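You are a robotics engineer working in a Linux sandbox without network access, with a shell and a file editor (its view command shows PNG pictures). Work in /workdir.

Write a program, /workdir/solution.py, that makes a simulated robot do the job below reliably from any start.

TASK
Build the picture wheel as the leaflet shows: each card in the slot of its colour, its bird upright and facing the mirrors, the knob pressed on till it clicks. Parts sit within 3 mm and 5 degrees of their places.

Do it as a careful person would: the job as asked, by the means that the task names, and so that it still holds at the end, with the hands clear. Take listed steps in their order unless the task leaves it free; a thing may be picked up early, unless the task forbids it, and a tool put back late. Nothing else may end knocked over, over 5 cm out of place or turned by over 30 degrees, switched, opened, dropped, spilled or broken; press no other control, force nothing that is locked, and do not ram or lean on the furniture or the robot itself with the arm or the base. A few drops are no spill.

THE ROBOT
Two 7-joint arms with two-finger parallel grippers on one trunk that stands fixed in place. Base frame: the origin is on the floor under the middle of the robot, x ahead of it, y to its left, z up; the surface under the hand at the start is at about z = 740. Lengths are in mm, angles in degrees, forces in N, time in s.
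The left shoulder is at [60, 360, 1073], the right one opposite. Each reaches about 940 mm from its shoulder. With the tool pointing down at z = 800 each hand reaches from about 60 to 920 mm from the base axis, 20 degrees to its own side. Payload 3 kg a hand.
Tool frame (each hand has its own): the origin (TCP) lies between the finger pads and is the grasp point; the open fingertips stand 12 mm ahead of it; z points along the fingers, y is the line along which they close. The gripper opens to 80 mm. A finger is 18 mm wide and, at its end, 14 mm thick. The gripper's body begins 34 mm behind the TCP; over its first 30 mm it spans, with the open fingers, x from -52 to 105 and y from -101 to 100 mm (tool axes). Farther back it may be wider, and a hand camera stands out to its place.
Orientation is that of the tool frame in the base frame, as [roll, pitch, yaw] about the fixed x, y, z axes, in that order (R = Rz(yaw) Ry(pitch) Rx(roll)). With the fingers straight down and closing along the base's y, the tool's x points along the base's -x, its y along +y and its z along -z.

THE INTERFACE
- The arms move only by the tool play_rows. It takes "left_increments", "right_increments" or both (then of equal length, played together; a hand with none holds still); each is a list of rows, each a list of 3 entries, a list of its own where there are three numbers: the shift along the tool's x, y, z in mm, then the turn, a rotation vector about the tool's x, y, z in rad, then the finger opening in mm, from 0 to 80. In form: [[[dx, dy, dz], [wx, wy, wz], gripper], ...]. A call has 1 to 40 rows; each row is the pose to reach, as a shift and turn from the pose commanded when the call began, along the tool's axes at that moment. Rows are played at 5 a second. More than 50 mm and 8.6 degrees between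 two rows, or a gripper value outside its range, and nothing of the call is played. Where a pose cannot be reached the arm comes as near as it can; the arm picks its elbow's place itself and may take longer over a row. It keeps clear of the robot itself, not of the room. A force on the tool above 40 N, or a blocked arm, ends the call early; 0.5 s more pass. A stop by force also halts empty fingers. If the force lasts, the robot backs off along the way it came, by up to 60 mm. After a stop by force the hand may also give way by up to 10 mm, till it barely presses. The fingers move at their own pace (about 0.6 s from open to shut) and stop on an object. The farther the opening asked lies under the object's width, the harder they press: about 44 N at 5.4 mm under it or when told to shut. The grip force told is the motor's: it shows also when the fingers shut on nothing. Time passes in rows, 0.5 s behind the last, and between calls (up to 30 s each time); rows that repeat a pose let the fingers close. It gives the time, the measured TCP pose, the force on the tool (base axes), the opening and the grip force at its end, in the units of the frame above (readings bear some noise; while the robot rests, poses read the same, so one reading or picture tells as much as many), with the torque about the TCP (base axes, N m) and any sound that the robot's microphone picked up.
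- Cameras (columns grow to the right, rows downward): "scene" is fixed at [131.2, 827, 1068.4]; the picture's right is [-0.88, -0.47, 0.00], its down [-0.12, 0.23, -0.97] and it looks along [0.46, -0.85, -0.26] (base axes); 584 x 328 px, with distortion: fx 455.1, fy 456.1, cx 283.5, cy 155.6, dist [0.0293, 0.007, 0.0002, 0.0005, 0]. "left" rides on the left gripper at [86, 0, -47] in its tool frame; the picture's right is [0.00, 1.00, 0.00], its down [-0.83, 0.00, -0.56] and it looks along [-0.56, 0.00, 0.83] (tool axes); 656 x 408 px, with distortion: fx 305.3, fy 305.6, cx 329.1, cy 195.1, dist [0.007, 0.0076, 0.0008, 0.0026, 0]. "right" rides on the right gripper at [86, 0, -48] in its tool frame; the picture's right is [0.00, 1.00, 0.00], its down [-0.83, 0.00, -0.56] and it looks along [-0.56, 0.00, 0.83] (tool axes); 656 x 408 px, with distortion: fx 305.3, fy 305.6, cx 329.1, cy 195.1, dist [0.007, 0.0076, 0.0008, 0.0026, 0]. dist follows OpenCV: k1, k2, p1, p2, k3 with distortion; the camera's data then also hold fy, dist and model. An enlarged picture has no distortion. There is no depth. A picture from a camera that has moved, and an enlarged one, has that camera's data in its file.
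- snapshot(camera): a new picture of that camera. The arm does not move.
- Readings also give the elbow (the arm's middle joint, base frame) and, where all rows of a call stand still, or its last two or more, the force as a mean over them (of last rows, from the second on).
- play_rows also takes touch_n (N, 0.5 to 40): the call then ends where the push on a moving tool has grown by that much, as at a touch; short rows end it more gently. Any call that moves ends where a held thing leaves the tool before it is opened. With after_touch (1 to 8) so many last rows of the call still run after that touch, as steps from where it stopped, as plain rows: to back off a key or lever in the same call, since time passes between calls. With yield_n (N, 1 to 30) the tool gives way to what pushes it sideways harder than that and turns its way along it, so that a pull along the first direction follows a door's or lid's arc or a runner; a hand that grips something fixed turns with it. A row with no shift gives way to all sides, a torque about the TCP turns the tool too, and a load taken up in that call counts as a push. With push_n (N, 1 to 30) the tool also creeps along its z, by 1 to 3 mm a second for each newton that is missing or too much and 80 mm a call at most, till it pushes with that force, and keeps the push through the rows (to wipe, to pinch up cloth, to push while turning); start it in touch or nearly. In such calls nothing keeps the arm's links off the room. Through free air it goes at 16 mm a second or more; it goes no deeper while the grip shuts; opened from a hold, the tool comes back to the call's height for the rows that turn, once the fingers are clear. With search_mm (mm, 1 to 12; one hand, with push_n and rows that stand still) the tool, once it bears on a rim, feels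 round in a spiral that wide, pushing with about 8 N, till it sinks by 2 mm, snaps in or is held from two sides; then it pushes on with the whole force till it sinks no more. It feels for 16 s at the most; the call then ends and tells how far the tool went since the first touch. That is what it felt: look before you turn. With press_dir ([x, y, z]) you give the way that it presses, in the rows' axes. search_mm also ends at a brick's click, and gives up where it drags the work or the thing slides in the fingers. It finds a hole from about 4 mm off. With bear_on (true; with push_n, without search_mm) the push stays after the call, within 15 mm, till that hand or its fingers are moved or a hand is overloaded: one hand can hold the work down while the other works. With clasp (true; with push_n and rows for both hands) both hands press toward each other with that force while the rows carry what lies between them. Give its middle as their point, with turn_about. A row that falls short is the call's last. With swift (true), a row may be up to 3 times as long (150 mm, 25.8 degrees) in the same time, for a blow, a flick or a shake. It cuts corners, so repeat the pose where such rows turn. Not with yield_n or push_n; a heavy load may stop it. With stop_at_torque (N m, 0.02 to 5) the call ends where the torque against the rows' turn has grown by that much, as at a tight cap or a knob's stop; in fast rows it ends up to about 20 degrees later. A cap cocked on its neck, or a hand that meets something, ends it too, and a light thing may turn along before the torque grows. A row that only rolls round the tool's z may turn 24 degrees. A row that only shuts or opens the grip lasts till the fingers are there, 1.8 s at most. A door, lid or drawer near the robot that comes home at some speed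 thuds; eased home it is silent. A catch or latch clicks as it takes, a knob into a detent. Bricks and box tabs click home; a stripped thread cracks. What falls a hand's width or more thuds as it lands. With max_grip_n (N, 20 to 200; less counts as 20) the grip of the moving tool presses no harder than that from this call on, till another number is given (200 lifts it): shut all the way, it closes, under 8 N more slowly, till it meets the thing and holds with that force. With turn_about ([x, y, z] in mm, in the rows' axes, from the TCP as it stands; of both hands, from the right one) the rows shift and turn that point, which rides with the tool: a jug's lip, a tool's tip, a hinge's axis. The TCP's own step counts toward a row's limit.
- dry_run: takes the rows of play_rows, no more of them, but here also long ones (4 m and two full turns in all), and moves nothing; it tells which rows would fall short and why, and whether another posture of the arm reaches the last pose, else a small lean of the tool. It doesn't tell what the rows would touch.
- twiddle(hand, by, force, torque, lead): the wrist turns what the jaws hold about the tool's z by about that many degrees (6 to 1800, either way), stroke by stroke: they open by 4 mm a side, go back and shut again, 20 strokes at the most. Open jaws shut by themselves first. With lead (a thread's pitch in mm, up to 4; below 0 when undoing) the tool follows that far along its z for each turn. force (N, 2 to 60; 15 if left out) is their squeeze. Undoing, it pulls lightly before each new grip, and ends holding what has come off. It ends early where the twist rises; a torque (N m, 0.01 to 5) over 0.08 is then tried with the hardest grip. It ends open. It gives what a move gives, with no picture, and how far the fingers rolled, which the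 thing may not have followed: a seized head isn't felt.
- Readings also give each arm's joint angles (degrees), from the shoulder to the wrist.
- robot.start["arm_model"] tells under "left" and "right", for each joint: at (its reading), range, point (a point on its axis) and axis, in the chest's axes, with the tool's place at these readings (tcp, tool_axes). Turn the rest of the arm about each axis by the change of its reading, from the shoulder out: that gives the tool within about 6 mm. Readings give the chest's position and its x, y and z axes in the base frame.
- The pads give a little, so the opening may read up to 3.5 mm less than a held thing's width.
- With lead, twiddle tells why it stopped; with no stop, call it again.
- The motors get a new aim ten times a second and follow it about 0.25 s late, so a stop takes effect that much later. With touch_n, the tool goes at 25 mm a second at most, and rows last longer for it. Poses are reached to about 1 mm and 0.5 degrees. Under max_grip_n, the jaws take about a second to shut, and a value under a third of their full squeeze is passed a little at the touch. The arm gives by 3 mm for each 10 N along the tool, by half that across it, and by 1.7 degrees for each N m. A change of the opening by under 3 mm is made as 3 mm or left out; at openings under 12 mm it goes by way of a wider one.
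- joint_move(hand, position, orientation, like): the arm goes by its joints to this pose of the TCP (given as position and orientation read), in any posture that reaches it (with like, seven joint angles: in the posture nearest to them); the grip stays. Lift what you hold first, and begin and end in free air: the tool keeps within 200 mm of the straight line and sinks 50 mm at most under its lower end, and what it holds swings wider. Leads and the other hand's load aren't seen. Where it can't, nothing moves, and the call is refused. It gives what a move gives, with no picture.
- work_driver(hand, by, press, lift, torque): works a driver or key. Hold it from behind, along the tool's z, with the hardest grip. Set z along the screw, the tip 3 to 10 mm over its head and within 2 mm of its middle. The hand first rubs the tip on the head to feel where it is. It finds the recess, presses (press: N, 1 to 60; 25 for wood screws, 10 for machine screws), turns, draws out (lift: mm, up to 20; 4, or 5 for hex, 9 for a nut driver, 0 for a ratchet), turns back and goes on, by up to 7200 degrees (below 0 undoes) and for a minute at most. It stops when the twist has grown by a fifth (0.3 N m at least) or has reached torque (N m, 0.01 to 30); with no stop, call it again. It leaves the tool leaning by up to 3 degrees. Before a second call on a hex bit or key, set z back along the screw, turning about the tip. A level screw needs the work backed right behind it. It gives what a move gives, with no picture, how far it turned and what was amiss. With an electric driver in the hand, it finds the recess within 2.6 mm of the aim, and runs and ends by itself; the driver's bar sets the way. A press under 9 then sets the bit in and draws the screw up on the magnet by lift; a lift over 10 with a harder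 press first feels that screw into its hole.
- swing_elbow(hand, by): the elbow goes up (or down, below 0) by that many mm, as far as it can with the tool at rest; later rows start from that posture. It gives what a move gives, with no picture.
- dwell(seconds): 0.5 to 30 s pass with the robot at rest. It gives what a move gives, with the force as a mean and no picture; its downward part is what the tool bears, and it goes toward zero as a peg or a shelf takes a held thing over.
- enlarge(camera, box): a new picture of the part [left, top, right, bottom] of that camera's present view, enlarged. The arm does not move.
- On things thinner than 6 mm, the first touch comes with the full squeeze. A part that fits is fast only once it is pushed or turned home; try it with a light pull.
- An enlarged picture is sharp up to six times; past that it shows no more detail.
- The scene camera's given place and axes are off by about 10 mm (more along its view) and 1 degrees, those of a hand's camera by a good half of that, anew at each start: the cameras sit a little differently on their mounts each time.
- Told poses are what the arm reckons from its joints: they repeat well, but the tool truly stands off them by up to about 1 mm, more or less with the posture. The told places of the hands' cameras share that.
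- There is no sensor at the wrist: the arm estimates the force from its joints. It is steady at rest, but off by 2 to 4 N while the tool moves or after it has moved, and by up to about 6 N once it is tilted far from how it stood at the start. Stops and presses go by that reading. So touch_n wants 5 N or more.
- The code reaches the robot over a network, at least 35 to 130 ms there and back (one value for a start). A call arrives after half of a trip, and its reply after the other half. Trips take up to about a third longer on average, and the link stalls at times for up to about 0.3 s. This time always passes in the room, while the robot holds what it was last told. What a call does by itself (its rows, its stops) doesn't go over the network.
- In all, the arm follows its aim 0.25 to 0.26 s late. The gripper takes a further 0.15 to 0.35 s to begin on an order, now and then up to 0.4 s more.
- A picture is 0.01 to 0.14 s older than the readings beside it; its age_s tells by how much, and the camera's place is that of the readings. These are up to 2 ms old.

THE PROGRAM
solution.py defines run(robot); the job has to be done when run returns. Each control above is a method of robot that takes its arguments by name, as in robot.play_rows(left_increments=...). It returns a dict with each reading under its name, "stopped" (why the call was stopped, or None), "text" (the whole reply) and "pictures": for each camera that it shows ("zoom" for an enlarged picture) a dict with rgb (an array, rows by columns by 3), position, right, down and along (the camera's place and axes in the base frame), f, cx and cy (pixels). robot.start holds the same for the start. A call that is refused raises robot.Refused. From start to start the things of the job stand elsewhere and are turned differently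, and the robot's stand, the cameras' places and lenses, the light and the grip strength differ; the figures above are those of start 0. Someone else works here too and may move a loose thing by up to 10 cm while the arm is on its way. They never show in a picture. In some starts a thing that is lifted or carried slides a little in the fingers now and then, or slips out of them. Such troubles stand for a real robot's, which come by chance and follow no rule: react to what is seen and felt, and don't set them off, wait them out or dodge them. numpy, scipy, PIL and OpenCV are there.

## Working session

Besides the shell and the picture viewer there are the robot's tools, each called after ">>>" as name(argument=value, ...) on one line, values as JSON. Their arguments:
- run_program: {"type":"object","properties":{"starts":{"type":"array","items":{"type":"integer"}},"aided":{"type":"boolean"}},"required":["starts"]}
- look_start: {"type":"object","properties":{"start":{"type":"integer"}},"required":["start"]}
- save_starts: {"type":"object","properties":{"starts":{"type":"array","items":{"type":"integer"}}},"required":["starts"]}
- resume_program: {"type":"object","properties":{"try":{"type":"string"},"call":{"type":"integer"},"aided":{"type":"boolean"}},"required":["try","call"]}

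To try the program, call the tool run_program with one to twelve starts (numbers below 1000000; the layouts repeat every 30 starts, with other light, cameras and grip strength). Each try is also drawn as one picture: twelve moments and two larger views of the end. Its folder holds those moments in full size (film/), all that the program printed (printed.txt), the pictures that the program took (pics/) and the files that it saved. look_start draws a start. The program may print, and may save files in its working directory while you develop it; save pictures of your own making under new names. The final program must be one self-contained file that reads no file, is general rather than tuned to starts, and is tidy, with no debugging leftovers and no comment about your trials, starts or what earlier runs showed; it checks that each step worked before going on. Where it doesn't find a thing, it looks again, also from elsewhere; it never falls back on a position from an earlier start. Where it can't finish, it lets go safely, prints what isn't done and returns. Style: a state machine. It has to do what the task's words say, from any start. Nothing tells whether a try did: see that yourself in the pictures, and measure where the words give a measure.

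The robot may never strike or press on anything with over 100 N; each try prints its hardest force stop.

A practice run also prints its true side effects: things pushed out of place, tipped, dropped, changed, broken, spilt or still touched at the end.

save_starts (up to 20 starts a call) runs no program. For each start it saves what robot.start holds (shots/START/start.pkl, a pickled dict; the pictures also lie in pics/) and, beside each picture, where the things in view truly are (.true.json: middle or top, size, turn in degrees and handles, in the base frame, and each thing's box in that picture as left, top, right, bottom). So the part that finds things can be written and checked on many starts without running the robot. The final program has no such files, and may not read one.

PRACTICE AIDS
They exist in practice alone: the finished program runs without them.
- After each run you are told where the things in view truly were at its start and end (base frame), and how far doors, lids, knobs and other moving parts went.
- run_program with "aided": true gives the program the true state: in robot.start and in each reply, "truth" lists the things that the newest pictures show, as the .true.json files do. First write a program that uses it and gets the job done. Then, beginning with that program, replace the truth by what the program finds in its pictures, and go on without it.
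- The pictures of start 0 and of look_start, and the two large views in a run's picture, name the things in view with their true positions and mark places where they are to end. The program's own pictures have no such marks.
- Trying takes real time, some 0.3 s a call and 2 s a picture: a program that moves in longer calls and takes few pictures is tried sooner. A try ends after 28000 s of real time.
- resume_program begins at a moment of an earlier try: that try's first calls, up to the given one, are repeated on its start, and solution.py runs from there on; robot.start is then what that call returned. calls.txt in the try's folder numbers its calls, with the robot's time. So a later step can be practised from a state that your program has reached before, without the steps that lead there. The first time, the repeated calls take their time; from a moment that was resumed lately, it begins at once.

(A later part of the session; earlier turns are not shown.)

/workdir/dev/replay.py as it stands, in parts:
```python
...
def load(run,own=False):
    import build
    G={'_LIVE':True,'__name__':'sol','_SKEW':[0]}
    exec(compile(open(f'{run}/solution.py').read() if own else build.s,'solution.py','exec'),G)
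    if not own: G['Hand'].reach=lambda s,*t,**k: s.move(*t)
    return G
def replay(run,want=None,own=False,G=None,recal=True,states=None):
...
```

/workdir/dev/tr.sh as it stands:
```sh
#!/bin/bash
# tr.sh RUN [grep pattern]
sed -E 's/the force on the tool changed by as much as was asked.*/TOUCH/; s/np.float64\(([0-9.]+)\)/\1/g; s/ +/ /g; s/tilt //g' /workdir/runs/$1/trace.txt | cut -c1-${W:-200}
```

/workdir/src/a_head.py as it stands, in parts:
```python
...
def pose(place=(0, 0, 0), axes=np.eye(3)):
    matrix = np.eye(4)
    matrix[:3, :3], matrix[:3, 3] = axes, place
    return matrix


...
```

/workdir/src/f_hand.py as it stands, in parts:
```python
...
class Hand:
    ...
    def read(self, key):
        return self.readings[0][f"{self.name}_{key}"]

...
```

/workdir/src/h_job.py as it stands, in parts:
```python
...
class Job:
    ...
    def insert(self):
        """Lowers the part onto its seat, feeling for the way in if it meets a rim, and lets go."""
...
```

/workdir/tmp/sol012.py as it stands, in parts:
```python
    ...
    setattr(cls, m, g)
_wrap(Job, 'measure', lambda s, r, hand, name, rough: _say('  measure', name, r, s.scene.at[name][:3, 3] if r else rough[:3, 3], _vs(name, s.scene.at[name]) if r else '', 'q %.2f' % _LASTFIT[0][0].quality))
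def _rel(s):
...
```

>>> run_program(starts=[409,410,411,412,413,414,415,416,417,418], aided=true)

```text
start 409: the program ran to its end; ended at 646 s after 423 calls; force stops 0; side effects: none; picture: runs/049_start409/film.png
truly, at the start (base frame, mm): walnut wheel foot middle [617.0, -73.0, 799.0], turned 37.0 degrees; brass bearing middle [592.0, 303.0, 753.0], turned -31.0 degrees; slotted platter middle [727.0, 216.0, 762.0], turned -61.0 degrees; mirror drum middle [809.0, -240.0, 779.0], turned 70.0 degrees; red bird card middle [655.0, -283.0, 774.0], turned -90.0 degrees; orange bird card middle [585.0, -337.0, 774.0], turned -90.0 degrees; yellow bird card middle [655.0, -391.0, 774.0], turned -90.0 degrees; green bird card middle [585.0, -229.0, 774.0], turned -90.0 degrees; teal bird card middle [585.0, -391.0, 774.0], turned -90.0 degrees; blue bird card middle [655.0, -337.0, 774.0], turned -90.0 degrees; purple bird card middle [585.0, -283.0, 774.0], turned -90.0 degrees; pink bird card middle [655.0, -229.0, 774.0], turned -90.0 degrees; ball knob middle [799.0, -430.0, 752.0], turned -112.0 degrees; bird card board middle [680.0, -310.0, 748.0], turned -90.0 degrees; platter board middle [694.0, 226.0, 750.0], turned -106.0 degrees
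truly, at the end (base frame, mm): walnut wheel foot middle [616.0, -73.0, 799.0], turned 37.0 degrees; brass bearing middle [616.0, -73.0, 775.0], turned 59.0 degrees; slotted platter middle [616.0, -73.0, 794.0], turned -155.0 degrees; mirror drum middle [616.0, -73.0, 817.0], turned -112.0 degrees; red bird card middle [646.0, -136.0, 812.0], turned -155.0 degrees; orange bird card middle [593.0, -139.0, 812.0], turned 160.0 degrees; yellow bird card middle [553.0, -104.0, 812.0], turned 115.0 degrees; green bird card middle [550.0, -50.0, 812.0], turned 70.0 degrees; teal bird card middle [586.0, -10.0, 812.0], turned 25.0 degrees; blue bird card middle [639.0, -7.0, 812.0], turned -20.0 degrees; purple bird card middle [679.0, -43.0, 812.0], turned -65.0 degrees; pink bird card middle [682.0, -96.0, 812.0], turned -110.0 degrees; ball knob middle [616.0, -73.0, 861.0], turned 130.0 degrees; bird card board middle [678.0, -310.0, 748.0], turned -90.0 degrees
The picture wheel is built.
calls 424 clock 646.3 cpu 47

start 410: the program ran to its end; ended at 598 s after 358 calls; force stops 0; side effects: none; picture: runs/049_start410/film.png
truly, at the start (base frame, mm): walnut wheel foot middle [610.0, 85.0, 799.0], turned 4.0 degrees; brass bearing middle [501.0, 319.0, 753.0], turned 12.0 degrees; slotted platter middle [665.0, 320.0, 762.0], turned -45.0 degrees; mirror drum middle [752.0, -67.0, 776.0], turned 93.0 degrees; red bird card middle [630.0, -165.0, 774.0], turned -95.0 degrees; orange bird card middle [556.0, -212.0, 774.0], turned -95.0 degrees; yellow bird card middle [620.0, -273.0, 774.0], turned -95.0 degrees; green bird card middle [565.0, -105.0, 774.0], turned -95.0 degrees; teal bird card middle [551.0, -266.0, 774.0],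 turned -95.0 degrees; blue bird card middle [625.0, -219.0, 774.0], turned -95.0 degrees; purple bird card middle [560.0, -159.0, 774.0], turned -95.0 degrees; pink bird card middle [635.0, -111.0, 774.0], turned -95.0 degrees; ball knob middle [519.0, -261.0, 759.0], turned 149.0 degrees; platter board middle [630.0, 320.0, 750.0], turned -90.0 degrees; bird card board middle [653.0, -194.0, 748.0], turned -95.0 degrees
truly, at the end (base frame, mm): walnut wheel foot middle [610.0, 85.0, 799.0], turned 4.0 degrees; brass bearing middle [610.0, 84.0, 775.0], turned 61.0 degrees; slotted platter middle [611.0, 85.0, 794.0], turned -156.0 degrees; mirror drum middle [611.0, 85.0, 817.0], turned -67.0 degrees; red bird card middle [640.0, 21.0, 812.0], turned -155.0 degrees; orange bird card middle [587.0, 19.0, 812.0], turned 159.0 degrees; yellow bird card middle [547.0, 55.0, 812.0], turned 114.0 degrees; green bird card middle [545.0, 109.0, 812.0], turned 69.0 degrees; teal bird card middle [582.0, 149.0, 812.0], turned 24.0 degrees; blue bird card middle [663.0, 133.0, 796.0], turned -62.0 degrees; purple bird card middle [559.0, -158.0, 774.0], turned -96.0 degrees; pink bird card middle [634.0, -111.0, 774.0], turned -95.0 degrees; ball knob middle [517.0, -261.0, 759.0], turned 149.0 degrees; platter board middle [630.0, 320.0, 750.0], turned -90.0 degrees; picture wheel leaflet middle [985.0, 34.0, 873.0], turned -75.0 degrees; bird card board middle [651.0, -194.0, 748.0], turned -95.0 degrees
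orange: the orange slipped out of the fingers
yellow: the yellow slipped out of the fingers
yellow: the yellow is not on the wheel
blue: the blue slipped out of the fingers
blue: the blue is not on the wheel
); return r
  File "solution.py", line 1309, in measure
    return any(seen.quality > GOOD and self.measure(hand, name, seen.pose, False) for seen in nearby[:1])
  File "solution.py", line 1309, in <genexpr>
    return any(seen.quality > GOOD and self.measure(hand, name, seen.pose, False) for seen in nearby[:1])
                                       ~~~~~~~~~~~~^^^^^^^^^^^^^^^^^^^^^^^^^^^^^^
  File "solution.py", line 2002, in g
    r = f(s, *a, **k); after(s, r, *a, **k); return r
                       ~~~~~^^^^^^^^^^^^^^^
TypeError: <lambda>() takes 5 positional arguments but 6 were given

calls 359 clock 598.2 cpu 56

start 411: the program ran to its end; ended at 303 s after 186 calls; force stops 0; side effects: none; picture: runs/049_start411/film.png
truly, at the start (base frame, mm): walnut wheel foot middle [459.0, 71.0, 799.0], turned 84.0 degrees; brass bearing middle [412.0, 390.0, 753.0], turned 73.0 degrees; slotted platter middle [583.0, 335.0, 762.0], turned -33.0 degrees; mirror drum middle [579.0, -116.0, 779.0], turned 166.0 degrees; red bird card middle [497.0, -192.0, 774.0], turned -91.0 degrees; orange bird card middle [425.0, -244.0, 774.0], turned -91.0 degrees; yellow bird card middle [494.0, -300.0, 774.0], turned -91.0 degrees; green bird card middle [428.0, -136.0, 774.0], turned -91.0 degrees; teal bird card middle [424.0, -298.0, 774.0], turned -91.0 degrees; blue bird card middle [495.0, -246.0, 774.0], turned -91.0 degrees; purple bird card middle [427.0, -190.0, 774.0], turned -91.0 degrees; pink bird card middle [498.0, -138.0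, 774.0], turned -91.0 degrees; ball knob middle [674.0, -145.0, 751.0], turned -129.0 degrees; bird card board middle [521.0, -219.0, 748.0], turned -91.0 degrees; platter board middle [549.0, 328.0, 750.0], turned -78.0 degrees; picture wheel leaflet middle [889.0, 25.0, 873.0], turned -73.0 degrees
truly, at the end (base frame, mm): walnut wheel foot middle [459.0, 71.0, 799.0], turned 84.0 degrees; slotted platter middle [459.0, 71.0, 794.0], turned -23.0 degrees; mirror drum middle [459.0, 71.0, 817.0], turned 67.0 degrees; red bird card middle [486.0, 135.0, 812.0], turned -23.0 degrees; orange bird card middle [471.0, -133.0, 754.0], turned -91.0 degrees; yellow bird card middle [494.0, -300.0, 774.0], turned -91.0 degrees; green bird card middle [428.0, -136.0, 774.0], turned -91.0 degrees; teal bird card middle [424.0, -298.0, 774.0], turned -91.0 degrees; blue bird card middle [495.0, -246.0, 774.0], turned -91.0 degrees; purple bird card middle [427.0, -190.0, 774.0], turned -91.0 degrees; pink bird card middle [501.0, -138.0, 774.0], turned -91.0 degrees; ball knob middle [674.0, -145.0, 751.0], turned -129.0 degrees; bird card board middle [521.0, -219.0, 748.0], turned -91.0 degrees; platter board middle [549.0, 328.0, 750.0], turned -78.0 degrees
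red: the red slipped out of the fingers
orange: the orange slipped out of the fingers
); return r
  File "solution.py", line 1309, in measure
    return any(seen.quality > GOOD and self.measure(hand, name, seen.pose, False) for seen in nearby[:1])
  File "solution.py", line 1309, in <genexpr>
    return any(seen.quality > GOOD and self.measure(hand, name, seen.pose, False) for seen in nearby[:1])
                                       ~~~~~~~~~~~~^^^^^^^^^^^^^^^^^^^^^^^^^^^^^^
  File "solution.py", line 2002, in g
    r = f(s, *a, **k); after(s, r, *a, **k); return r
                       ~~~~~^^^^^^^^^^^^^^^
TypeError: <lambda>() takes 5 positional arguments but 6 were given

calls 187 clock 302.9 cpu 26

start 412: the program ran to its end; ended at 705 s after 409 calls; force stops 0; side effects: none; picture: runs/049_start412/film.png
truly, at the start (base frame, mm): walnut wheel foot middle [579.0, -29.0, 799.0], turned -31.0 degrees; brass bearing middle [523.0, 278.0, 753.0], turned -95.0 degrees; slotted platter middle [673.0, 217.0, 762.0], turned -54.0 degrees; mirror drum middle [738.0, -145.0, 771.0], turned 96.0 degrees; red bird card middle [616.0, -291.0, 774.0], turned -95.0 degrees; orange bird card middle [542.0, -340.0, 774.0], turned -95.0 degrees; yellow bird card middle [608.0, -399.0, 774.0], turned -95.0 degrees; green bird card middle [551.0, -232.0, 774.0], turned -95.0 degrees; teal bird card middle [538.0, -393.0, 774.0], turned -95.0 degrees; blue bird card middle [612.0, -345.0, 774.0], turned -95.0 degrees; purple bird card middle [547.0, -286.0, 774.0], turned -95.0 degrees; pink bird card middle [621.0, -238.0, 774.0], turned -95.0 degrees; ball knob middle [572.0, -368.0, 759.0], turned 100.0 degrees; bird card board middle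 [639.0, -320.0, 748.0], turned -95.0 degrees; platter board middle [638.0, 222.0, 750.0], turned -99.0 degrees
truly, at the end (base frame, mm): walnut wheel foot middle [578.0, -28.0, 799.0], turned -30.0 degrees; brass bearing middle [577.0, -28.0, 775.0], turned -45.0 degrees; slotted platter middle [578.0, -28.0, 794.0], turned -156.0 degrees; mirror drum middle [577.0, -28.0, 817.0], turned -67.0 degrees; red bird card middle [606.0, -93.0, 812.0], turned -156.0 degrees; orange bird card middle [553.0, -93.0, 812.0], turned 159.0 degrees; yellow bird card middle [514.0, -57.0, 812.0], turned 114.0 degrees; green bird card middle [512.0, -3.0, 812.0], turned 68.0 degrees; teal bird card middle [550.0, 36.0, 812.0], turned 24.0 degrees; blue bird card middle [603.0, 37.0, 812.0], turned -21.0 degrees; purple bird card middle [642.0, 0.0, 812.0], turned -66.0 degrees; pink bird card middle [643.0, -54.0, 812.0], turned -111.0 degrees; ball knob middle [585.0, -343.0, 759.0], turned 101.0 degrees; bird card board middle [639.0, -320.0, 748.0], turned -95.0 degrees; platter board middle [638.0, 222.0, 750.0], turned -99.0 degrees
purple: the purple is not where it was
knob: the knob is not where it was
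); return r
  File "solution.py", line 1309, in measure
    return any(seen.quality > GOOD and self.measure(hand, name, seen.pose, False) for seen in nearby[:1])
  File "solution.py", line 1309, in <genexpr>
    return any(seen.quality > GOOD and self.measure(hand, name, seen.pose, False) for seen in nearby[:1])
                                       ~~~~~~~~~~~~^^^^^^^^^^^^^^^^^^^^^^^^^^^^^^
  File "solution.py", line 2002, in g
    r = f(s, *a, **k); after(s, r, *a, **k); return r
                       ~~~~~^^^^^^^^^^^^^^^
TypeError: <lambda>() takes 5 positional arguments but 6 were given

calls 410 clock 704.7 cpu 44

start 413: the program ran to its end; ended at 1078 s after 629 calls; force stops 0; side effects: none; picture: runs/049_start413/film.png
truly, at the start (base frame, mm): walnut wheel foot middle [379.0, 49.0, 799.0], turned -115.0 degrees; brass bearing middle [376.0, 344.0, 753.0], turned -86.0 degrees; slotted platter middle [511.0, 353.0, 762.0], turned -41.0 degrees; mirror drum middle [526.0, -92.0, 777.0], turned 157.0 degrees; red bird card middle [463.0, -187.0, 774.0], turned -92.0 degrees; orange bird card middle [391.0, -238.0, 774.0], turned -92.0 degrees; yellow bird card middle [459.0, -295.0, 774.0], turned -92.0 degrees; green bird card middle [395.0, -131.0, 774.0], turned -92.0 degrees; teal bird card middle [389.0, -292.0, 774.0], turned -92.0 degrees; blue bird card middle [461.0, -241.0, 774.0], turned -92.0 degrees; purple bird card middle [393.0, -185.0, 774.0], turned -92.0 degrees; pink bird card middle [465.0, -133.0, 774.0], turned -92.0 degrees; ball knob middle [546.0, -265.0, 759.0], turned -17.0 degrees; picture wheel leaflet middle [816.0, 168.0, 873.0], turned -98.0 degrees; bird card board middle [487.0, -215.0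, 748.0], turned -92.0 degrees; platter board middle [476.0, 350.0, 750.0], turned -86.0 degrees
truly, at the end (base frame, mm): walnut wheel foot middle [379.0, 49.0, 799.0], turned -115.0 degrees; slotted platter middle [379.0, 50.0, 794.0], turned -156.0 degrees; mirror drum middle [379.0, 49.0, 817.0], turned -23.0 degrees; red bird card middle [408.0, -14.0, 812.0], turned -156.0 degrees; orange bird card middle [354.0, -16.0, 812.0], turned 159.0 degrees; yellow bird card middle [315.0, 21.0, 812.0], turned 114.0 degrees; green bird card middle [313.0, 75.0, 812.0], turned 69.0 degrees; teal bird card middle [350.0, 114.0, 812.0], turned 24.0 degrees; blue bird card middle [404.0, 115.0, 812.0], turned -21.0 degrees; purple bird card middle [443.0, 78.0, 812.0], turned -66.0 degrees; pink bird card middle [444.0, 25.0, 812.0], turned -111.0 degrees; ball knob middle [379.0, 49.0, 861.0], turned -114.0 degrees; platter board middle [476.0, 350.0, 750.0], turned -86.0 degrees; bird card board middle [484.0, -215.0, 748.0], turned -92.0 degrees
bearing: the bearing slipped out of the fingers
red: the red slipped out of the fingers
teal: the teal slipped out of the fingers
teal: the fingers met something on their way to the teal
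teal: the fingers met something on their way to the teal
teal: the fingers met something on their way to the teal
teal: the fingers met something on their way to the teal
teal: the fingers met something on their way to the teal
teal: the teal slipped out of the fingers
The picture wheel is built.
calls 630 clock 1077.7 cpu 86

start 414: the program ran to its end; ended at 416 s after 246 calls; force stops 0; side effects: none; picture: runs/049_start414/film.png
truly, at the start (base frame, mm): walnut wheel foot middle [507.0, -45.0, 799.0], turned 88.0 degrees; brass bearing middle [447.0, 294.0, 753.0], turned -96.0 degrees; slotted platter middle [581.0, 280.0, 762.0], turned -51.0 degrees; mirror drum middle [642.0, -184.0, 779.0], turned -15.0 degrees; red bird card middle [495.0, -239.0, 774.0], turned -88.0 degrees; orange bird card middle [427.0, -296.0, 774.0], turned -88.0 degrees; yellow bird card middle [499.0, -347.0, 774.0], turned -88.0 degrees; green bird card middle [423.0, -188.0, 774.0], turned -88.0 degrees; teal bird card middle [429.0, -350.0, 774.0], turned -88.0 degrees; blue bird card middle [497.0, -293.0, 774.0], turned -88.0 degrees; purple bird card middle [425.0, -242.0, 774.0], turned -88.0 degrees; pink bird card middle [493.0, -185.0, 774.0], turned -88.0 degrees; ball knob middle [552.0, -352.0, 759.0], turned -3.0 degrees; picture wheel leaflet middle [862.0, 29.0, 873.0], turned -85.0 degrees; bird card board middle [521.0, -265.0, 748.0], turned -88.0 degrees; platter board middle [547.0, 284.0, 750.0], turned -96.0 degrees
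truly, at the end (base frame, mm): walnut wheel foot middle [507.0, -44.0, 799.0], turned 88.0 degrees; slotted platter middle [506.0, -44.0, 794.0], turned -22.0 degrees; mirror drum middle [506.0, -45.0, 817.0], turned 68.0 degrees; red bird card middle [533.0, 20.0, 812.0], turned -22.0 degrees; orange bird card middle [548.0, -105.0, 796.0], turned -74.0 degrees; yellow bird card middle [499.0, -347.0, 774.0], turned -88.0 degrees; green bird card middle [423.0, -188.0, 774.0], turned -88.0 degrees; teal bird card middle [429.0, -350.0, 774.0], turned -88.0 degrees; blue bird card middle [497.0, -293.0, 774.0], turned -88.0 degrees; purple bird card middle [425.0, -242.0, 774.0], turned -88.0 degrees; pink bird card middle [493.0, -185.0, 774.0], turned -88.0 degrees; ball knob middle [552.0, -352.0, 759.0], turned -3.0 degrees; bird card board middle [521.0, -265.0, 748.0], turned -88.0 degrees; platter board middle [547.0, 284.0, 750.0], turned -96.0 degrees; picture wheel leaflet middle [862.0, 29.0, 873.0], turned -85.0 degrees
bearing: the bearing slipped out of the fingers
bearing: the bearing is not on the wheel
drum: the drum slipped out of the fingers
drum: the drum is not on the wheel
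drum: the drum is not where it was
orange: the orange slipped out of the fingers
orange: the orange is not on the wheel
); return r
  File "solution.py", line 1309, in measure
    return any(seen.quality > GOOD and self.measure(hand, name, seen.pose, False) for seen in nearby[:1])
  File "solution.py", line 1309, in <genexpr>
    return any(seen.quality > GOOD and self.measure(hand, name, seen.pose, False) for seen in nearby[:1])
                                       ~~~~~~~~~~~~^^^^^^^^^^^^^^^^^^^^^^^^^^^^^^
  File "solution.py", line 2002, in g
    r = f(s, *a, **k); after(s, r, *a, **k); return r
                       ~~~~~^^^^^^^^^^^^^^^
TypeError: <lambda>() takes 5 positional arguments but 6 were given

calls 247 clock 415.9 cpu 38

start 415: the program ran to its end; ended at 453 s after 299 calls; force stops 0; side effects: none; picture: runs/049_start415/film.png
truly, at the start (base frame, mm): walnut wheel foot middle [411.0, 96.0, 799.0], turned -163.0 degrees; brass bearing middle [388.0, 305.0, 753.0], turned -82.0 degrees; slotted platter middle [522.0, 324.0, 762.0], turned -37.0 degrees; mirror drum middle [595.0, -189.0, 779.0], turned -98.0 degrees; red bird card middle [470.0, -187.0, 774.0], turned -98.0 degrees; orange bird card middle [393.0, -231.0, 774.0], turned -98.0 degrees; yellow bird card middle [455.0, -294.0, 774.0], turned -98.0 degrees; green bird card middle [408.0, -124.0, 774.0], turned -98.0 degrees; teal bird card middle [386.0, -285.0, 774.0], turned -98.0 degrees; blue bird card middle [463.0, -241.0, 774.0], turned -98.0 degrees; purple bird card middle [401.0, -178.0, 774.0], turned -98.0 degrees; pink bird card middle [477.0, -134.0, 774.0], turned -98.0 degrees; ball knob middle [491.0, -318.0, 759.0], turned 33.0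 degrees; bird card board middle [491.0, -218.0, 748.0], turned -98.0 degrees; platter board middle [487.0, 319.0, 750.0], turned -82.0 degrees; picture wheel leaflet middle [809.0, 27.0, 873.0], turned -103.0 degrees
truly, at the end (base frame, mm): walnut wheel foot middle [411.0, 96.0, 799.0], turned -163.0 degrees; brass bearing middle [411.0, 97.0, 775.0], turned -47.0 degrees; slotted platter middle [411.0, 96.0, 794.0], turned -16.0 degrees; mirror drum middle [411.0, 97.0, 817.0], turned 164.0 degrees; red bird card middle [429.0, 162.0, 812.0], turned -16.0 degrees; orange bird card middle [461.0, 48.0, 821.0], turned -70.0 degrees; yellow bird card middle [478.0, 78.0, 812.0], turned -106.0 degrees; green bird card middle [426.0, -416.0, 766.0], turned -110.0 degrees; teal bird card middle [386.0, -285.0, 774.0], turned -98.0 degrees; blue bird card middle [462.0, -241.0, 774.0], turned -98.0 degrees; purple bird card middle [400.0, -178.0, 774.0], turned -98.0 degrees; pink bird card middle [477.0, -134.0, 774.0], turned -98.0 degrees; ball knob middle [491.0, -317.0, 759.0], turned 33.0 degrees; platter board middle [487.0, 319.0, 750.0], turned -82.0 degrees; bird card board middle [491.0, -218.0, 748.0], turned -98.0 degrees
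platter: the platter slipped out of the fingers
orange: the orange slipped out of the fingers
orange: the orange is not on the wheel
orange: there is no way to take the orange
green: something is in the way of the green
green: something is in the way of the green
green: something is in the way of the green
green: something is in the way of the green
green: something is in the way of the green
green: something is in the way of the green
green: something is in the way of the green
green: something is in the way of the green
green: something is in the way of the green
green: something is in the way of the green
Not done: orange, green, teal, blue, purple, pink, knob
calls 300 clock 453.0 cpu 37

start 416: the program ran to its end; ended at 506 s after 316 calls; force stops 0; side effects: none; picture: runs/049_start416/film.png
truly, at the start (base frame, mm): walnut wheel foot middle [572.0, 44.0, 799.0], turned 82.0 degrees; brass bearing middle [420.0, 341.0, 753.0], turned -98.0 degrees; slotted platter middle [554.0, 322.0, 762.0], turned -53.0 degrees; mirror drum middle [590.0, -185.0, 779.0], turned -135.0 degrees; red bird card middle [520.0, -192.0, 774.0], turned -90.0 degrees; orange bird card middle [450.0, -246.0, 774.0], turned -90.0 degrees; yellow bird card middle [520.0, -300.0, 774.0], turned -90.0 degrees; green bird card middle [450.0, -138.0, 774.0], turned -90.0 degrees; teal bird card middle [450.0, -300.0, 774.0], turned -90.0 degrees; blue bird card middle [520.0, -246.0, 774.0], turned -90.0 degrees; purple bird card middle [450.0, -192.0, 774.0], turned -90.0 degrees; pink bird card middle [520.0, -138.0, 774.0], turned -90.0 degrees; ball knob middle [395.0, -342.0, 751.0], turned -120.0 degrees; picture wheel leaflet middle [841.0,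 136.0, 873.0], turned -100.0 degrees; bird card board middle [545.0, -219.0, 748.0], turned -90.0 degrees; platter board middle [519.0, 327.0, 750.0], turned -98.0 degrees
truly, at the end (base frame, mm): walnut wheel foot middle [572.0, 44.0, 799.0], turned 82.0 degrees; slotted platter middle [572.0, 43.0, 794.0], turned -155.0 degrees; mirror drum middle [572.0, 43.0, 817.0], turned 23.0 degrees; red bird card middle [601.0, -20.0, 812.0], turned -155.0 degrees; orange bird card middle [547.0, -22.0, 812.0], turned 160.0 degrees; yellow bird card middle [508.0, 14.0, 812.0], turned 115.0 degrees; green bird card middle [506.0, 67.0, 812.0], turned 69.0 degrees; teal bird card middle [543.0, 107.0, 812.0], turned 24.0 degrees; blue bird card middle [597.0, 109.0, 812.0], turned -20.0 degrees; purple bird card middle [625.0, 95.0, 815.0], turned 160.0 degrees; pink bird card middle [519.0, -138.0, 774.0], turned -90.0 degrees; ball knob middle [395.0, -342.0, 751.0], turned -120.0 degrees; platter board middle [519.0, 327.0, 750.0], turned -98.0 degrees; picture wheel leaflet middle [841.0, 136.0, 873.0], turned -100.0 degrees; bird card board middle [545.0, -219.0, 748.0], turned -90.0 degrees; orange t-shirt middle [845.0, 544.0, 746.0], its own corners (two of the hem, then the upper outer ends) [[1073.0, 467.0, 742.0], [1071.0, 471.0, 756.0], [744.0, 548.0, 749.0], [733.0, 566.0, 748.0]], the middle of its top edge [641.0, 628.0, 749.0], 47% lying open
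purple: the purple slipped out of the fingers
purple: the purple is not on the wheel
); return r
  File "solution.py", line 1309, in measure
    return any(seen.quality > GOOD and self.measure(hand, name, seen.pose, False) for seen in nearby[:1])
  File "solution.py", line 1309, in <genexpr>
    return any(seen.quality > GOOD and self.measure(hand, name, seen.pose, False) for seen in nearby[:1])
                                       ~~~~~~~~~~~~^^^^^^^^^^^^^^^^^^^^^^^^^^^^^^
  File "solution.py", line 2002, in g
    r = f(s, *a, **k); after(s, r, *a, **k); return r
                       ~~~~~^^^^^^^^^^^^^^^
TypeError: <lambda>() takes 5 positional arguments but 6 were given

calls 317 clock 505.6 cpu 37

start 417: the program ran to its end; ended at 1067 s after 601 calls; force stops 1, the hardest at 40 N; side effects: none; picture: runs/049_start417/film.png
truly, at the start (base frame, mm): walnut wheel foot middle [440.0, 74.0, 799.0], turned -63.0 degrees; brass bearing middle [476.0, 368.0, 753.0], turned 91.0 degrees; slotted platter middle [598.0, 367.0, 762.0], turned 84.0 degrees; mirror drum middle [582.0, -127.0, 779.0], turned 155.0 degrees; red bird card middle [430.0, -188.0, 774.0], turned -91.0 degrees; orange bird card middle [359.0, -241.0, 774.0], turned -91.0 degrees; yellow bird card middle [428.0, -296.0, 774.0], turned -91.0 degrees; green bird card middle [360.0, -133.0, 774.0], turned -91.0 degrees; teal bird card middle [358.0, -295.0, 774.0], turned -91.0 degrees; blue bird card middle [429.0, -242.0, 774.0], turned -91.0 degrees; purple bird card middle [360.0, -187.0, 774.0], turned -91.0 degrees; pink bird card middle [430.0, -134.0, 774.0], turned -91.0 degrees; ball knob middle [361.0, -361.0, 751.0], turned -117.0 degrees; picture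 wheel leaflet middle [852.0, -15.0, 873.0], turned -90.0 degrees; bird card board middle [454.0, -215.0, 748.0], turned -91.0 degrees; platter board middle [473.0, 351.0, 750.0], turned -91.0 degrees
truly, at the end (base frame, mm): walnut wheel foot middle [440.0, 74.0, 799.0], turned -63.0 degrees; slotted platter middle [440.0, 75.0, 794.0], turned -155.0 degrees; mirror drum middle [440.0, 75.0, 817.0], turned -20.0 degrees; red bird card middle [469.0, 11.0, 812.0], turned -155.0 degrees; orange bird card middle [416.0, 9.0, 812.0], turned 160.0 degrees; yellow bird card middle [377.0, 44.0, 812.0], turned 115.0 degrees; green bird card middle [374.0, 98.0, 812.0], turned 70.0 degrees; teal bird card middle [411.0, 138.0, 812.0], turned 25.0 degrees; blue bird card middle [464.0, 140.0, 812.0], turned -19.0 degrees; purple bird card middle [503.0, 105.0, 812.0], turned -65.0 degrees; pink bird card middle [506.0, 51.0, 812.0], turned -110.0 degrees; ball knob middle [440.0, 74.0, 861.0], turned 66.0 degrees; platter board middle [474.0, 352.0, 750.0], turned -92.0 degrees; bird card board middle [452.0, -215.0, 748.0], turned -91.0 degrees
drum: the drum slipped out of the fingers
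blue: the blue slipped out of the fingers
purple: the purple slipped out of the fingers
purple: the purple is not on the wheel
purple: there is no way to take the purple
pink: the pink slipped out of the fingers
pink: the pink is not on the wheel
pink: the pink is not where it was
pink: its picture does not show
The picture wheel is built.
calls 602 clock 1066.6 cpu 81

start 418: the program ran to its end; ended at 267 s after 156 calls; force stops 0; side effects: none; picture: runs/049_start418/film.png
truly, at the start (base frame, mm): walnut wheel foot middle [437.0, 39.0, 799.0], turned 23.0 degrees; brass bearing middle [397.0, 344.0, 753.0], turned -87.0 degrees; slotted platter middle [532.0, 351.0, 762.0], turned -42.0 degrees; mirror drum middle [554.0, -113.0, 779.0], turned -86.0 degrees; red bird card middle [465.0, -178.0, 774.0], turned -91.0 degrees; orange bird card middle [394.0, -231.0, 774.0], turned -91.0 degrees; yellow bird card middle [464.0, -286.0, 774.0], turned -91.0 degrees; green bird card middle [396.0, -123.0, 774.0], turned -91.0 degrees; teal bird card middle [394.0, -285.0, 774.0], turned -91.0 degrees; blue bird card middle [464.0, -232.0, 774.0], turned -91.0 degrees; purple bird card middle [395.0, -177.0, 774.0], turned -91.0 degrees; pink bird card middle [466.0, -124.0, 774.0], turned -91.0 degrees; ball knob middle [589.0, -329.0, 751.0], turned 163.0 degrees; bird card board middle [490.0, -205.0, 748.0], turned -91.0 degrees; picture wheel leaflet middle [812.0, -50.0, 873.0], turned -70.0 degrees; platter board middle [497.0, 349.0, 750.0], turned -87.0 degrees
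truly, at the end (base frame, mm): walnut wheel foot middle [437.0, 40.0, 799.0], turned 23.0 degrees; slotted platter middle [437.0, 40.0, 794.0], turned -21.0 degrees; mirror drum middle [566.0, -164.0, 782.0], turned 119.0 degrees; red bird card middle [465.0, -178.0, 774.0], turned -91.0 degrees; orange bird card middle [394.0, -231.0, 774.0], turned -91.0 degrees; yellow bird card middle [464.0, -286.0, 774.0], turned -91.0 degrees; green bird card middle [396.0, -123.0, 774.0], turned -91.0 degrees; teal bird card middle [394.0, -285.0, 774.0], turned -91.0 degrees; blue bird card middle [464.0, -232.0, 774.0], turned -91.0 degrees; purple bird card middle [395.0, -177.0, 774.0], turned -91.0 degrees; pink bird card middle [466.0, -124.0, 774.0], turned -91.0 degrees; ball knob middle [589.0, -329.0, 751.0], turned 163.0 degrees; bird card board middle [490.0, -205.0, 748.0], turned -91.0 degrees; platter board middle [497.0, 349.0, 750.0], turned -87.0 degrees; picture wheel leaflet middle [812.0, -50.0, 873.0], turned -70.0 degrees
drum: the drum slipped out of the fingers
drum: the drum is not on the wheel
); return r
  File "solution.py", line 1309, in measure
    return any(seen.quality > GOOD and self.measure(hand, name, seen.pose, False) for seen in nearby[:1])
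  File "solution.py", line 1309, in <genexpr>
    return any(seen.quality > GOOD and self.measure(hand, name, seen.pose, False) for seen in nearby[:1])
                                       ~~~~~~~~~~~~^^^^^^^^^^^^^^^^^^^^^^^^^^^^^^
  File "solution.py", line 2002, in g
    r = f(s, *a, **k); after(s, r, *a, **k); return r
                       ~~~~~^^^^^^^^^^^^^^^
TypeError: <lambda>() takes 5 positional arguments but 6 were given

calls 157 clock 266.5 cpu 24
```

```bash
cd /workdir && sed -i "s/lambda s, r, hand, name, rough: _say/lambda s, r, hand, name, rough, *a: _say/" dev/hooks.py; W=150 dev/tr.sh 049_start415 | grep -v -E "^\[(recover|next_step)" | sed -n '/INJECTED drop of orange/,$p' | head -24; echo; W=170 dev/tr.sh 049_start413 | grep -v -E "^\[(recover|next_step)" | sed -n '/INJECTED drop of teal/,$p' | head -60
```

```text
 INJECTED drop of orange at [458.9 52. 920.3]
 LANDED ([456.0, 40.0, 821.0], 0, -75.0)
 TROUBLE the orange slipped out of the fingers #187 q [0.9]
[check orange] #189 t=296
 elbow right [80.4, 15.2, -35.8, 120.2, 12.1, 48.1, -68.9] -> [38.7, 12.6, 7.3, 120.6, -2.2, 47.0, -58.9]
 at seat orange q 0.13 off [ 0.7 -0.2 -0.5] lean 8.9 yaw -0.1 ERR [14.8 82.1 -9.9] 9/0 dyaw 7.5
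 TROUBLE the orange is not on the wheel #194 q [0.18]
[locate orange] #194 t=301
 measure orange False [ 486.8 -216. 747.8] q 0.00
 measure orange True [ 453.5 -226.1 758.8] ERR [ -7. -291.6 -59.7] 85/0 dyaw 157.4 q 0.29
[grasp orange] #204 t=328
 TROUBLE there is no way to take the orange #204 q [0.29]
[locate yellow] #204 t=328
 measure yellow True [ 454.6 -294.1 748. ] ERR [-0.1 -0.1 -0. ] 1/0 dyaw 0.2 q 0.99
[grasp yellow] #208 t=337
 grasp at right [ 455.1 -294. 795. ] yaw 82 lean 1 cost 2
 lower left -0.1 F [-1.8, -1.0, 1.4]
 took right 2.3 [-1.8, -1.3, 1.7] [26.8, 14.0, -13.7, 154.4, 15.8, 12.6, -84.3]
[aim yellow] #215 t=347
 load moved 1.1 hold [ 0.5 0. 46.4] lean 0.3 REL [-0.8 -0.7 -0.1] q [0.97, 0.88]
[insert yellow] #218 t=351
 lower left 0.0 F [0.6, -2.3, 1.0]
 lower left 0.9 F [-0.6, -0.9, 3.0]
[check yellow] #226 t=362

 INJECTED drop of teal at [ 373.9 -194.7 919.7]
 LANDED ([323.0, -230.0, 746.0], 90, -72.0)
 TROUBLE the teal slipped out of the fingers #309 q [0.83]
[locate teal] #311 t=475
 measure teal False [ 373.7 -194.7 747.4] q 0.00
 measure teal True [ 298.5 -236.9 744.5] ERR [ 0.2 1.1 -1.5] 90/90 dyaw 90.9 q 0.00
[grasp teal] #321 t=497
 grasp at right [ 315. -229.5 754.1] yaw 18 lean 12 cost 104
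 grasp at left [ 315. -229.5 754.1] yaw 18 lean 12 cost 95
 elbow right [22.2, -27.3, -15.6, 168.3, -11.2, 38.6, -103.1] -> [26.1, -27.7, -20.0, 168.0, -14.3, 39.1, -100.3]
 #327 right [315.8, -227.7, 759.9] F [0.3, 0.4, 0.4] w 54.0 stopped in row 15 (right hand): TOUCH
 #328 right [316.0, -227.7, 759.8] F [1.0, 1.4, -0.7] w 54.0 stopped in row 3 (right hand): TOUCH
 lower left 5.5 F [1.0, 1.4, -0.7]
 TROUBLE the fingers met something on their way to the teal #328 q [1.0]
[locate teal] #328 t=514
 measure teal True [ 298.5 -236.8 744.6] ERR [ 0.2 1.2 -1.3] 90/90 dyaw 91.0 q 0.00
[grasp teal] #332 t=522
 grasp at right [ 323.3 -229.1 756.5] yaw -72 lean 30 cost 114
 grasp at left [ 323.3 -229.1 756.5] yaw -72 lean 30 cost 113
 elbow right [32.6, -29.3, -28.3, 168.0, -21.3, 39.9, -96.0] -> [27.0, -28.0, -21.5, 168.2, -15.8, 39.0, -99.9]
 #339 right [324.9, -234.4, 762.9] F [2.0, 1.5, -0.4] w 65.7 stopped in row 13 (right hand): TOUCH
 #340 right [324.8, -234.0, 762.7] F [2.2, 0.7, -1.2] w 65.7 stopped in row 4 (right hand): TOUCH
 lower left 7.8 F [2.2, 0.7, -1.2]
 TROUBLE the fingers met something on their way to the teal #340 q [1.0]
[locate teal] #340 t=541
 measure teal True [ 298.2 -236.9 744.5] ERR [-0.1 1.2 -1.4] 90/90 dyaw 90.4 q 0.00
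[grasp teal] #344 t=550
 grasp at right [ 329.9 -224.4 754.2] yaw 18 lean 12 cost 123
 grasp at left [ 329.9 -224.4 754.2] yaw 18 lean 12 cost 124
 #348 right [331.1, -222.4, 759.8] F [-0.9, 1.6, 0.2] w 54.0 stopped in row 15 (right hand): TOUCH
 #349 right [331.2, -222.6, 759.6] F [-1.7, 1.2, 0.4] w 54.0 stopped in row 3 (right hand): TOUCH
 lower left 5.8 F [-1.7, 1.2, 0.4]
 TROUBLE the fingers met something on their way to the teal #349 q [1.0]
[locate teal] #349 t=567
 measure teal True [ 298. -236.8 744.5] ERR [-0.3 1.2 -1.5] 90/90 dyaw 90.2 q 0.00
[grasp teal] #353 t=575
 grasp at right [ 314.5 -229.4 754.1] yaw 18 lean 11 cost 143
 grasp at left [ 314.5 -229.4 754.1] yaw 18 lean 11 cost 134
 elbow right [-37.2, -40.0, 54.9, 165.6, 43.3, 49.4, -141.4] -> [26.1, -27.8, -20.2, 168.2, -14.9, 39.0, -100.5]
 #360 right [315.3, -227.8, 760.0] F [1.1, 0.5, 0.9] w 54.0 stopped in row 16 (right hand): TOUCH
 #361 right [315.2, -227.7, 760.0] F [0.2, 0.1, 1.1] w 54.0 stopped in row 3 (right hand): TOUCH
 lower left 5.7 F [0.2, 0.1, 1.1]
 TROUBLE the fingers met something on their way to the teal #361 q [1.0]
[locate teal] #361 t=594
 measure teal True [ 298.2 -236.8 744.7] ERR [-0.1 1.3 -1.3] 90/90 dyaw 90.3 q 0.00
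[grasp teal] #365 t=603
 grasp at right [ 323. -229.1 756.5] yaw -72 lean 30 cost 154
 grasp at left [ 323. -229.1 756.5] yaw -72 lean 30 cost 153
 elbow right [32.0, -29.0, -27.2, 167.8, -20.4, 40.0, -96.2] -> [27.3, -28.0, -21.7, 168.1, -16.1, 39.2, -99.3]
 #375 right [325.1, -234.1, 763.0] F [1.1, 0.0, 1.5] w 65.7 stopped in row 15 (right hand): TOUCH
 #376 right [324.9, -234.0, 763.1] F [0.6, -0.3, 1.4] w 65.7 stopped in row 4 (right hand): TOUCH
 lower left 8.1 F [0.6, -0.3, 1.4]
 TROUBLE the fingers met something on their way to the teal #376 q [1.0]
[locate teal] #376 t=624
 measure teal True [ 298. -237. 740.4] ERR [-0.2 0.9 -0.7] 90/90 dyaw -78.1 q 0.00
[grasp teal] #380 t=634
 grasp at right [ 330.4 -226.8 750.1] yaw 18 lean 0 cost 127
 grasp at left [ 330.4 -226.8 750.1] yaw 18 lean 0 cost 127
 #385 right [331.6, -226.7, 752.3] F [0.9, 0.4, 0.1] w 53.6 stopped in row 17 (right hand): TOUCH
 lower left 2.0 F [0.3, 0.1, 5.3]
```

```bash
cd /workdir && for r in 410 411 412 414 416 418; do echo "== $r"; grep -E "^\[locate|LANDED" runs/049_start$r/trace.txt | tail -2; done
```

```text
== 410
  LANDED ([663.0, 133.0, 796.0], 90, -62.0)
[locate blue] #343 t=559
== 411
[locate orange] #164 t=260
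[locate orange] #178 t=283
== 412
[locate knob] #379 t=641
[locate knob] #397 t=685
== 414
  LANDED ([548.0, -105.0, 796.0], 90, -74.0)
[locate orange] #236 t=390
== 416
  LANDED ([625.0, 95.0, 815.0], 90, 160.0)
[locate purple] #298 t=465
== 418
  LANDED ([566.0, -164.0, 782.0], 90, 119.0)
[locate drum] #146 t=245
```

```bash
cd /workdir && cat > tmp/tid.py <<'E'
import sys,numpy as np,pickle,glob,re,io,contextlib,os
os.environ['NOFITS']='1'
sys.path.insert(0,'/workdir/dev'); A=sys.argv[1:]; sys.argv=sys.argv[:1]
import replay as rp
for RUN in sorted(g for a in A for g in glob.glob(f'/workdir/runs/{a}*')):
    try: tr=open(RUN+'/trace.txt').read()
    except OSError: continue
    calls=[int(m.group(1))+1 for m in re.finditer(r'(?:slipped out of the fingers|not on the wheel)[^\n]*\n(?:[^\n]*\n){0,3}?\[locate \w+\] #(\d+)',tr)]
    if not calls: continue
    G=rp.load(RUN,own=True); out=[]
    f=G['Scene'].identify
    def ident(s,views,name,rough,reach,f=f,G=G):
        b=f(s,views,name,rough,reach)
        t=G['_TRUTH'].get(G['_TN'].get(name,name+' bird card'))
        if t and b.quality>.4 and name in G['COLOURS']+('drum',):
            e=np.linalg.norm(G['carry'](b.pose,G['Z']*(31 if name=='drum' else 26))-t[0]['centre'])
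            out.append('%s #%d %s q %.2f sup %d/%d err %.0f tilt %.0f/%s z %.0f'%(RUN[-12:],len(G['_LOG'])-1,name,b.quality,b.support,len(views),e,G['angle'](b.pose[:3,2],G['Z']),t[0]['tilt'],t[0]['centre'][2]))
        return b
    G['Scene'].identify=ident
    try:
        with contextlib.redirect_stdout(io.StringIO()): rp.replay(RUN,calls,G=G)
    except Exception as e: out.append('ERR '+repr(e)[:50])
    print('\n'.join(out),flush=True)
E
(timeout 570 python tmp/tid.py 045 033 > tmp/o1.txt 2>&1 &  timeout 570 python tmp/tid.py 049 035 > tmp/o2.txt 2>&1; wait); cat tmp/o1.txt tmp/o2.txt | grep . | sort -k5,5n | cut -c1-90
```

```text
ERR TypeError('<lambda>() takes 5 positional arguments
ERR TypeError('<lambda>() takes 5 positional arguments
ERR TypeError('<lambda>() takes 5 positional arguments
ERR TypeError('<lambda>() takes 5 positional arguments
ERR TypeError('<lambda>() takes 5 positional arguments
049_start414 #246 orange q 0.41 sup 66/2 err 242 tilt 87/90 z 796
035_start164 #109 drum q 0.42 sup 195/2 err 3 tilt 11/11 z 777
049_start415 #204 orange q 0.63 sup 119/2 err 298 tilt 85/0 z 821
045_start401 #287 orange q 0.71 sup 146/2 err 240 tilt 90/90 z 741
049_start414 #144 drum q 0.79 sup 303/2 err 1 tilt 99/98 z 780
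033_start102 #342 blue q 0.81 sup 233/2 err 1 tilt 5/8 z 774
035_start164 #115 drum q 0.82 sup 382/2 err 1 tilt 11/11 z 777
049_start416 #316 purple q 0.83 sup 287/2 err 1 tilt 90/90 z 815
045_start401 #147 drum q 0.84 sup 379/2 err 1 tilt 0/0 z 771
045_start402 #359 purple q 0.84 sup 136/2 err 3 tilt 87/87 z 755
/033_start90 #107 drum q 0.85 sup 390/2 err 1 tilt 0/0 z 779
049_start418 #156 drum q 0.87 sup 316/2 err 2 tilt 90/90 z 782
033_start101 #83 drum q 0.90 sup 417/2 err 1 tilt 0/0 z 779
/033_start91 #242 yellow q 0.91 sup 159/2 err 1 tilt 37/37 z 770
045_start401 #234 orange q 0.92 sup 272/2 err 1 tilt 90/90 z 798
035_start164 #184 orange q 0.95 sup 291/2 err 1 tilt 1/0 z 774
045_start408 #254 teal q 0.95 sup 208/2 err 1 tilt 97/83 z 755
045_start407 #141 red q 0.96 sup 386/2 err 2 tilt 90/90 z 796
049_start417 #364 pink q 0.96 sup 163/2 err 2 tilt 89/90 z 741
033_start101 #178 yellow q 0.97 sup 222/2 err 1 tilt 91/90 z 749
035_start156 #205 yellow q 0.97 sup 421/2 err 1 tilt 91/90 z 749
045_start401 #372 green q 0.97 sup 208/2 err 1 tilt 91/90 z 741
045_start402 #311 blue q 0.98 sup 299/2 err 2 tilt 1/0 z 774
045_start407 #413 pink q 0.98 sup 288/2 err 2 tilt 0/0 z 766
049_start410 #211 yellow q 0.98 sup 226/2 err 2 tilt 90/90 z 741
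049_start411 #186 orange q 0.98 sup 412/2 err 1 tilt 79/79 z 754
/033_start91 #324 green q 0.99 sup 225/2 err 1 tilt 119/62 z 754
033_start102 #250 green q 0.99 sup 302/2 err 0 tilt 0/1 z 774
049_start410 #159 orange q 0.99 sup 329/2 err 1 tilt 9/8 z 774
049_start411 #140 red q 0.99 sup 304/2 err 1 tilt 1/0 z 774
035_start166 #132 red q 1.00 sup 409/2 err 1 tilt 90/90 z 741
045_start403 #144 red q 1.00 sup 241/2 err 1 tilt 91/90 z 741
045_start406 #282 blue q 1.00 sup 304/2 err 1 tilt 0/0 z 774
045_start407 #342 blue q 1.00 sup 313/2 err 4 tilt 0/0 z 783
045_start408 #235 teal q 1.00 sup 304/2 err 2 tilt 0/1 z 774
045_start425 #135 red q 1.00 sup 332/2 err 2 tilt 9/8 z 774
045_start425 #249 teal q 1.00 sup 307/2 err 2 tilt 1/0 z 774
049_start413 #189 red q 1.00 sup 305/2 err 2 tilt 0/0 z 774
049_start413 #321 teal q 1.00 sup 240/2 err 2 tilt 90/90 z 746
049_start413 #414 teal q 1.00 sup 239/2 err 2 tilt 88/90 z 741
049_start417 #117 red q 1.00 sup 278/2 err 1 tilt 1/0 z 774
049_start417 #280 blue q 1.00 sup 306/2 err 1 tilt 1/0 z 774
049_start417 #334 purple q 1.00 sup 241/2 err 1 tilt 90/90 z 741
```

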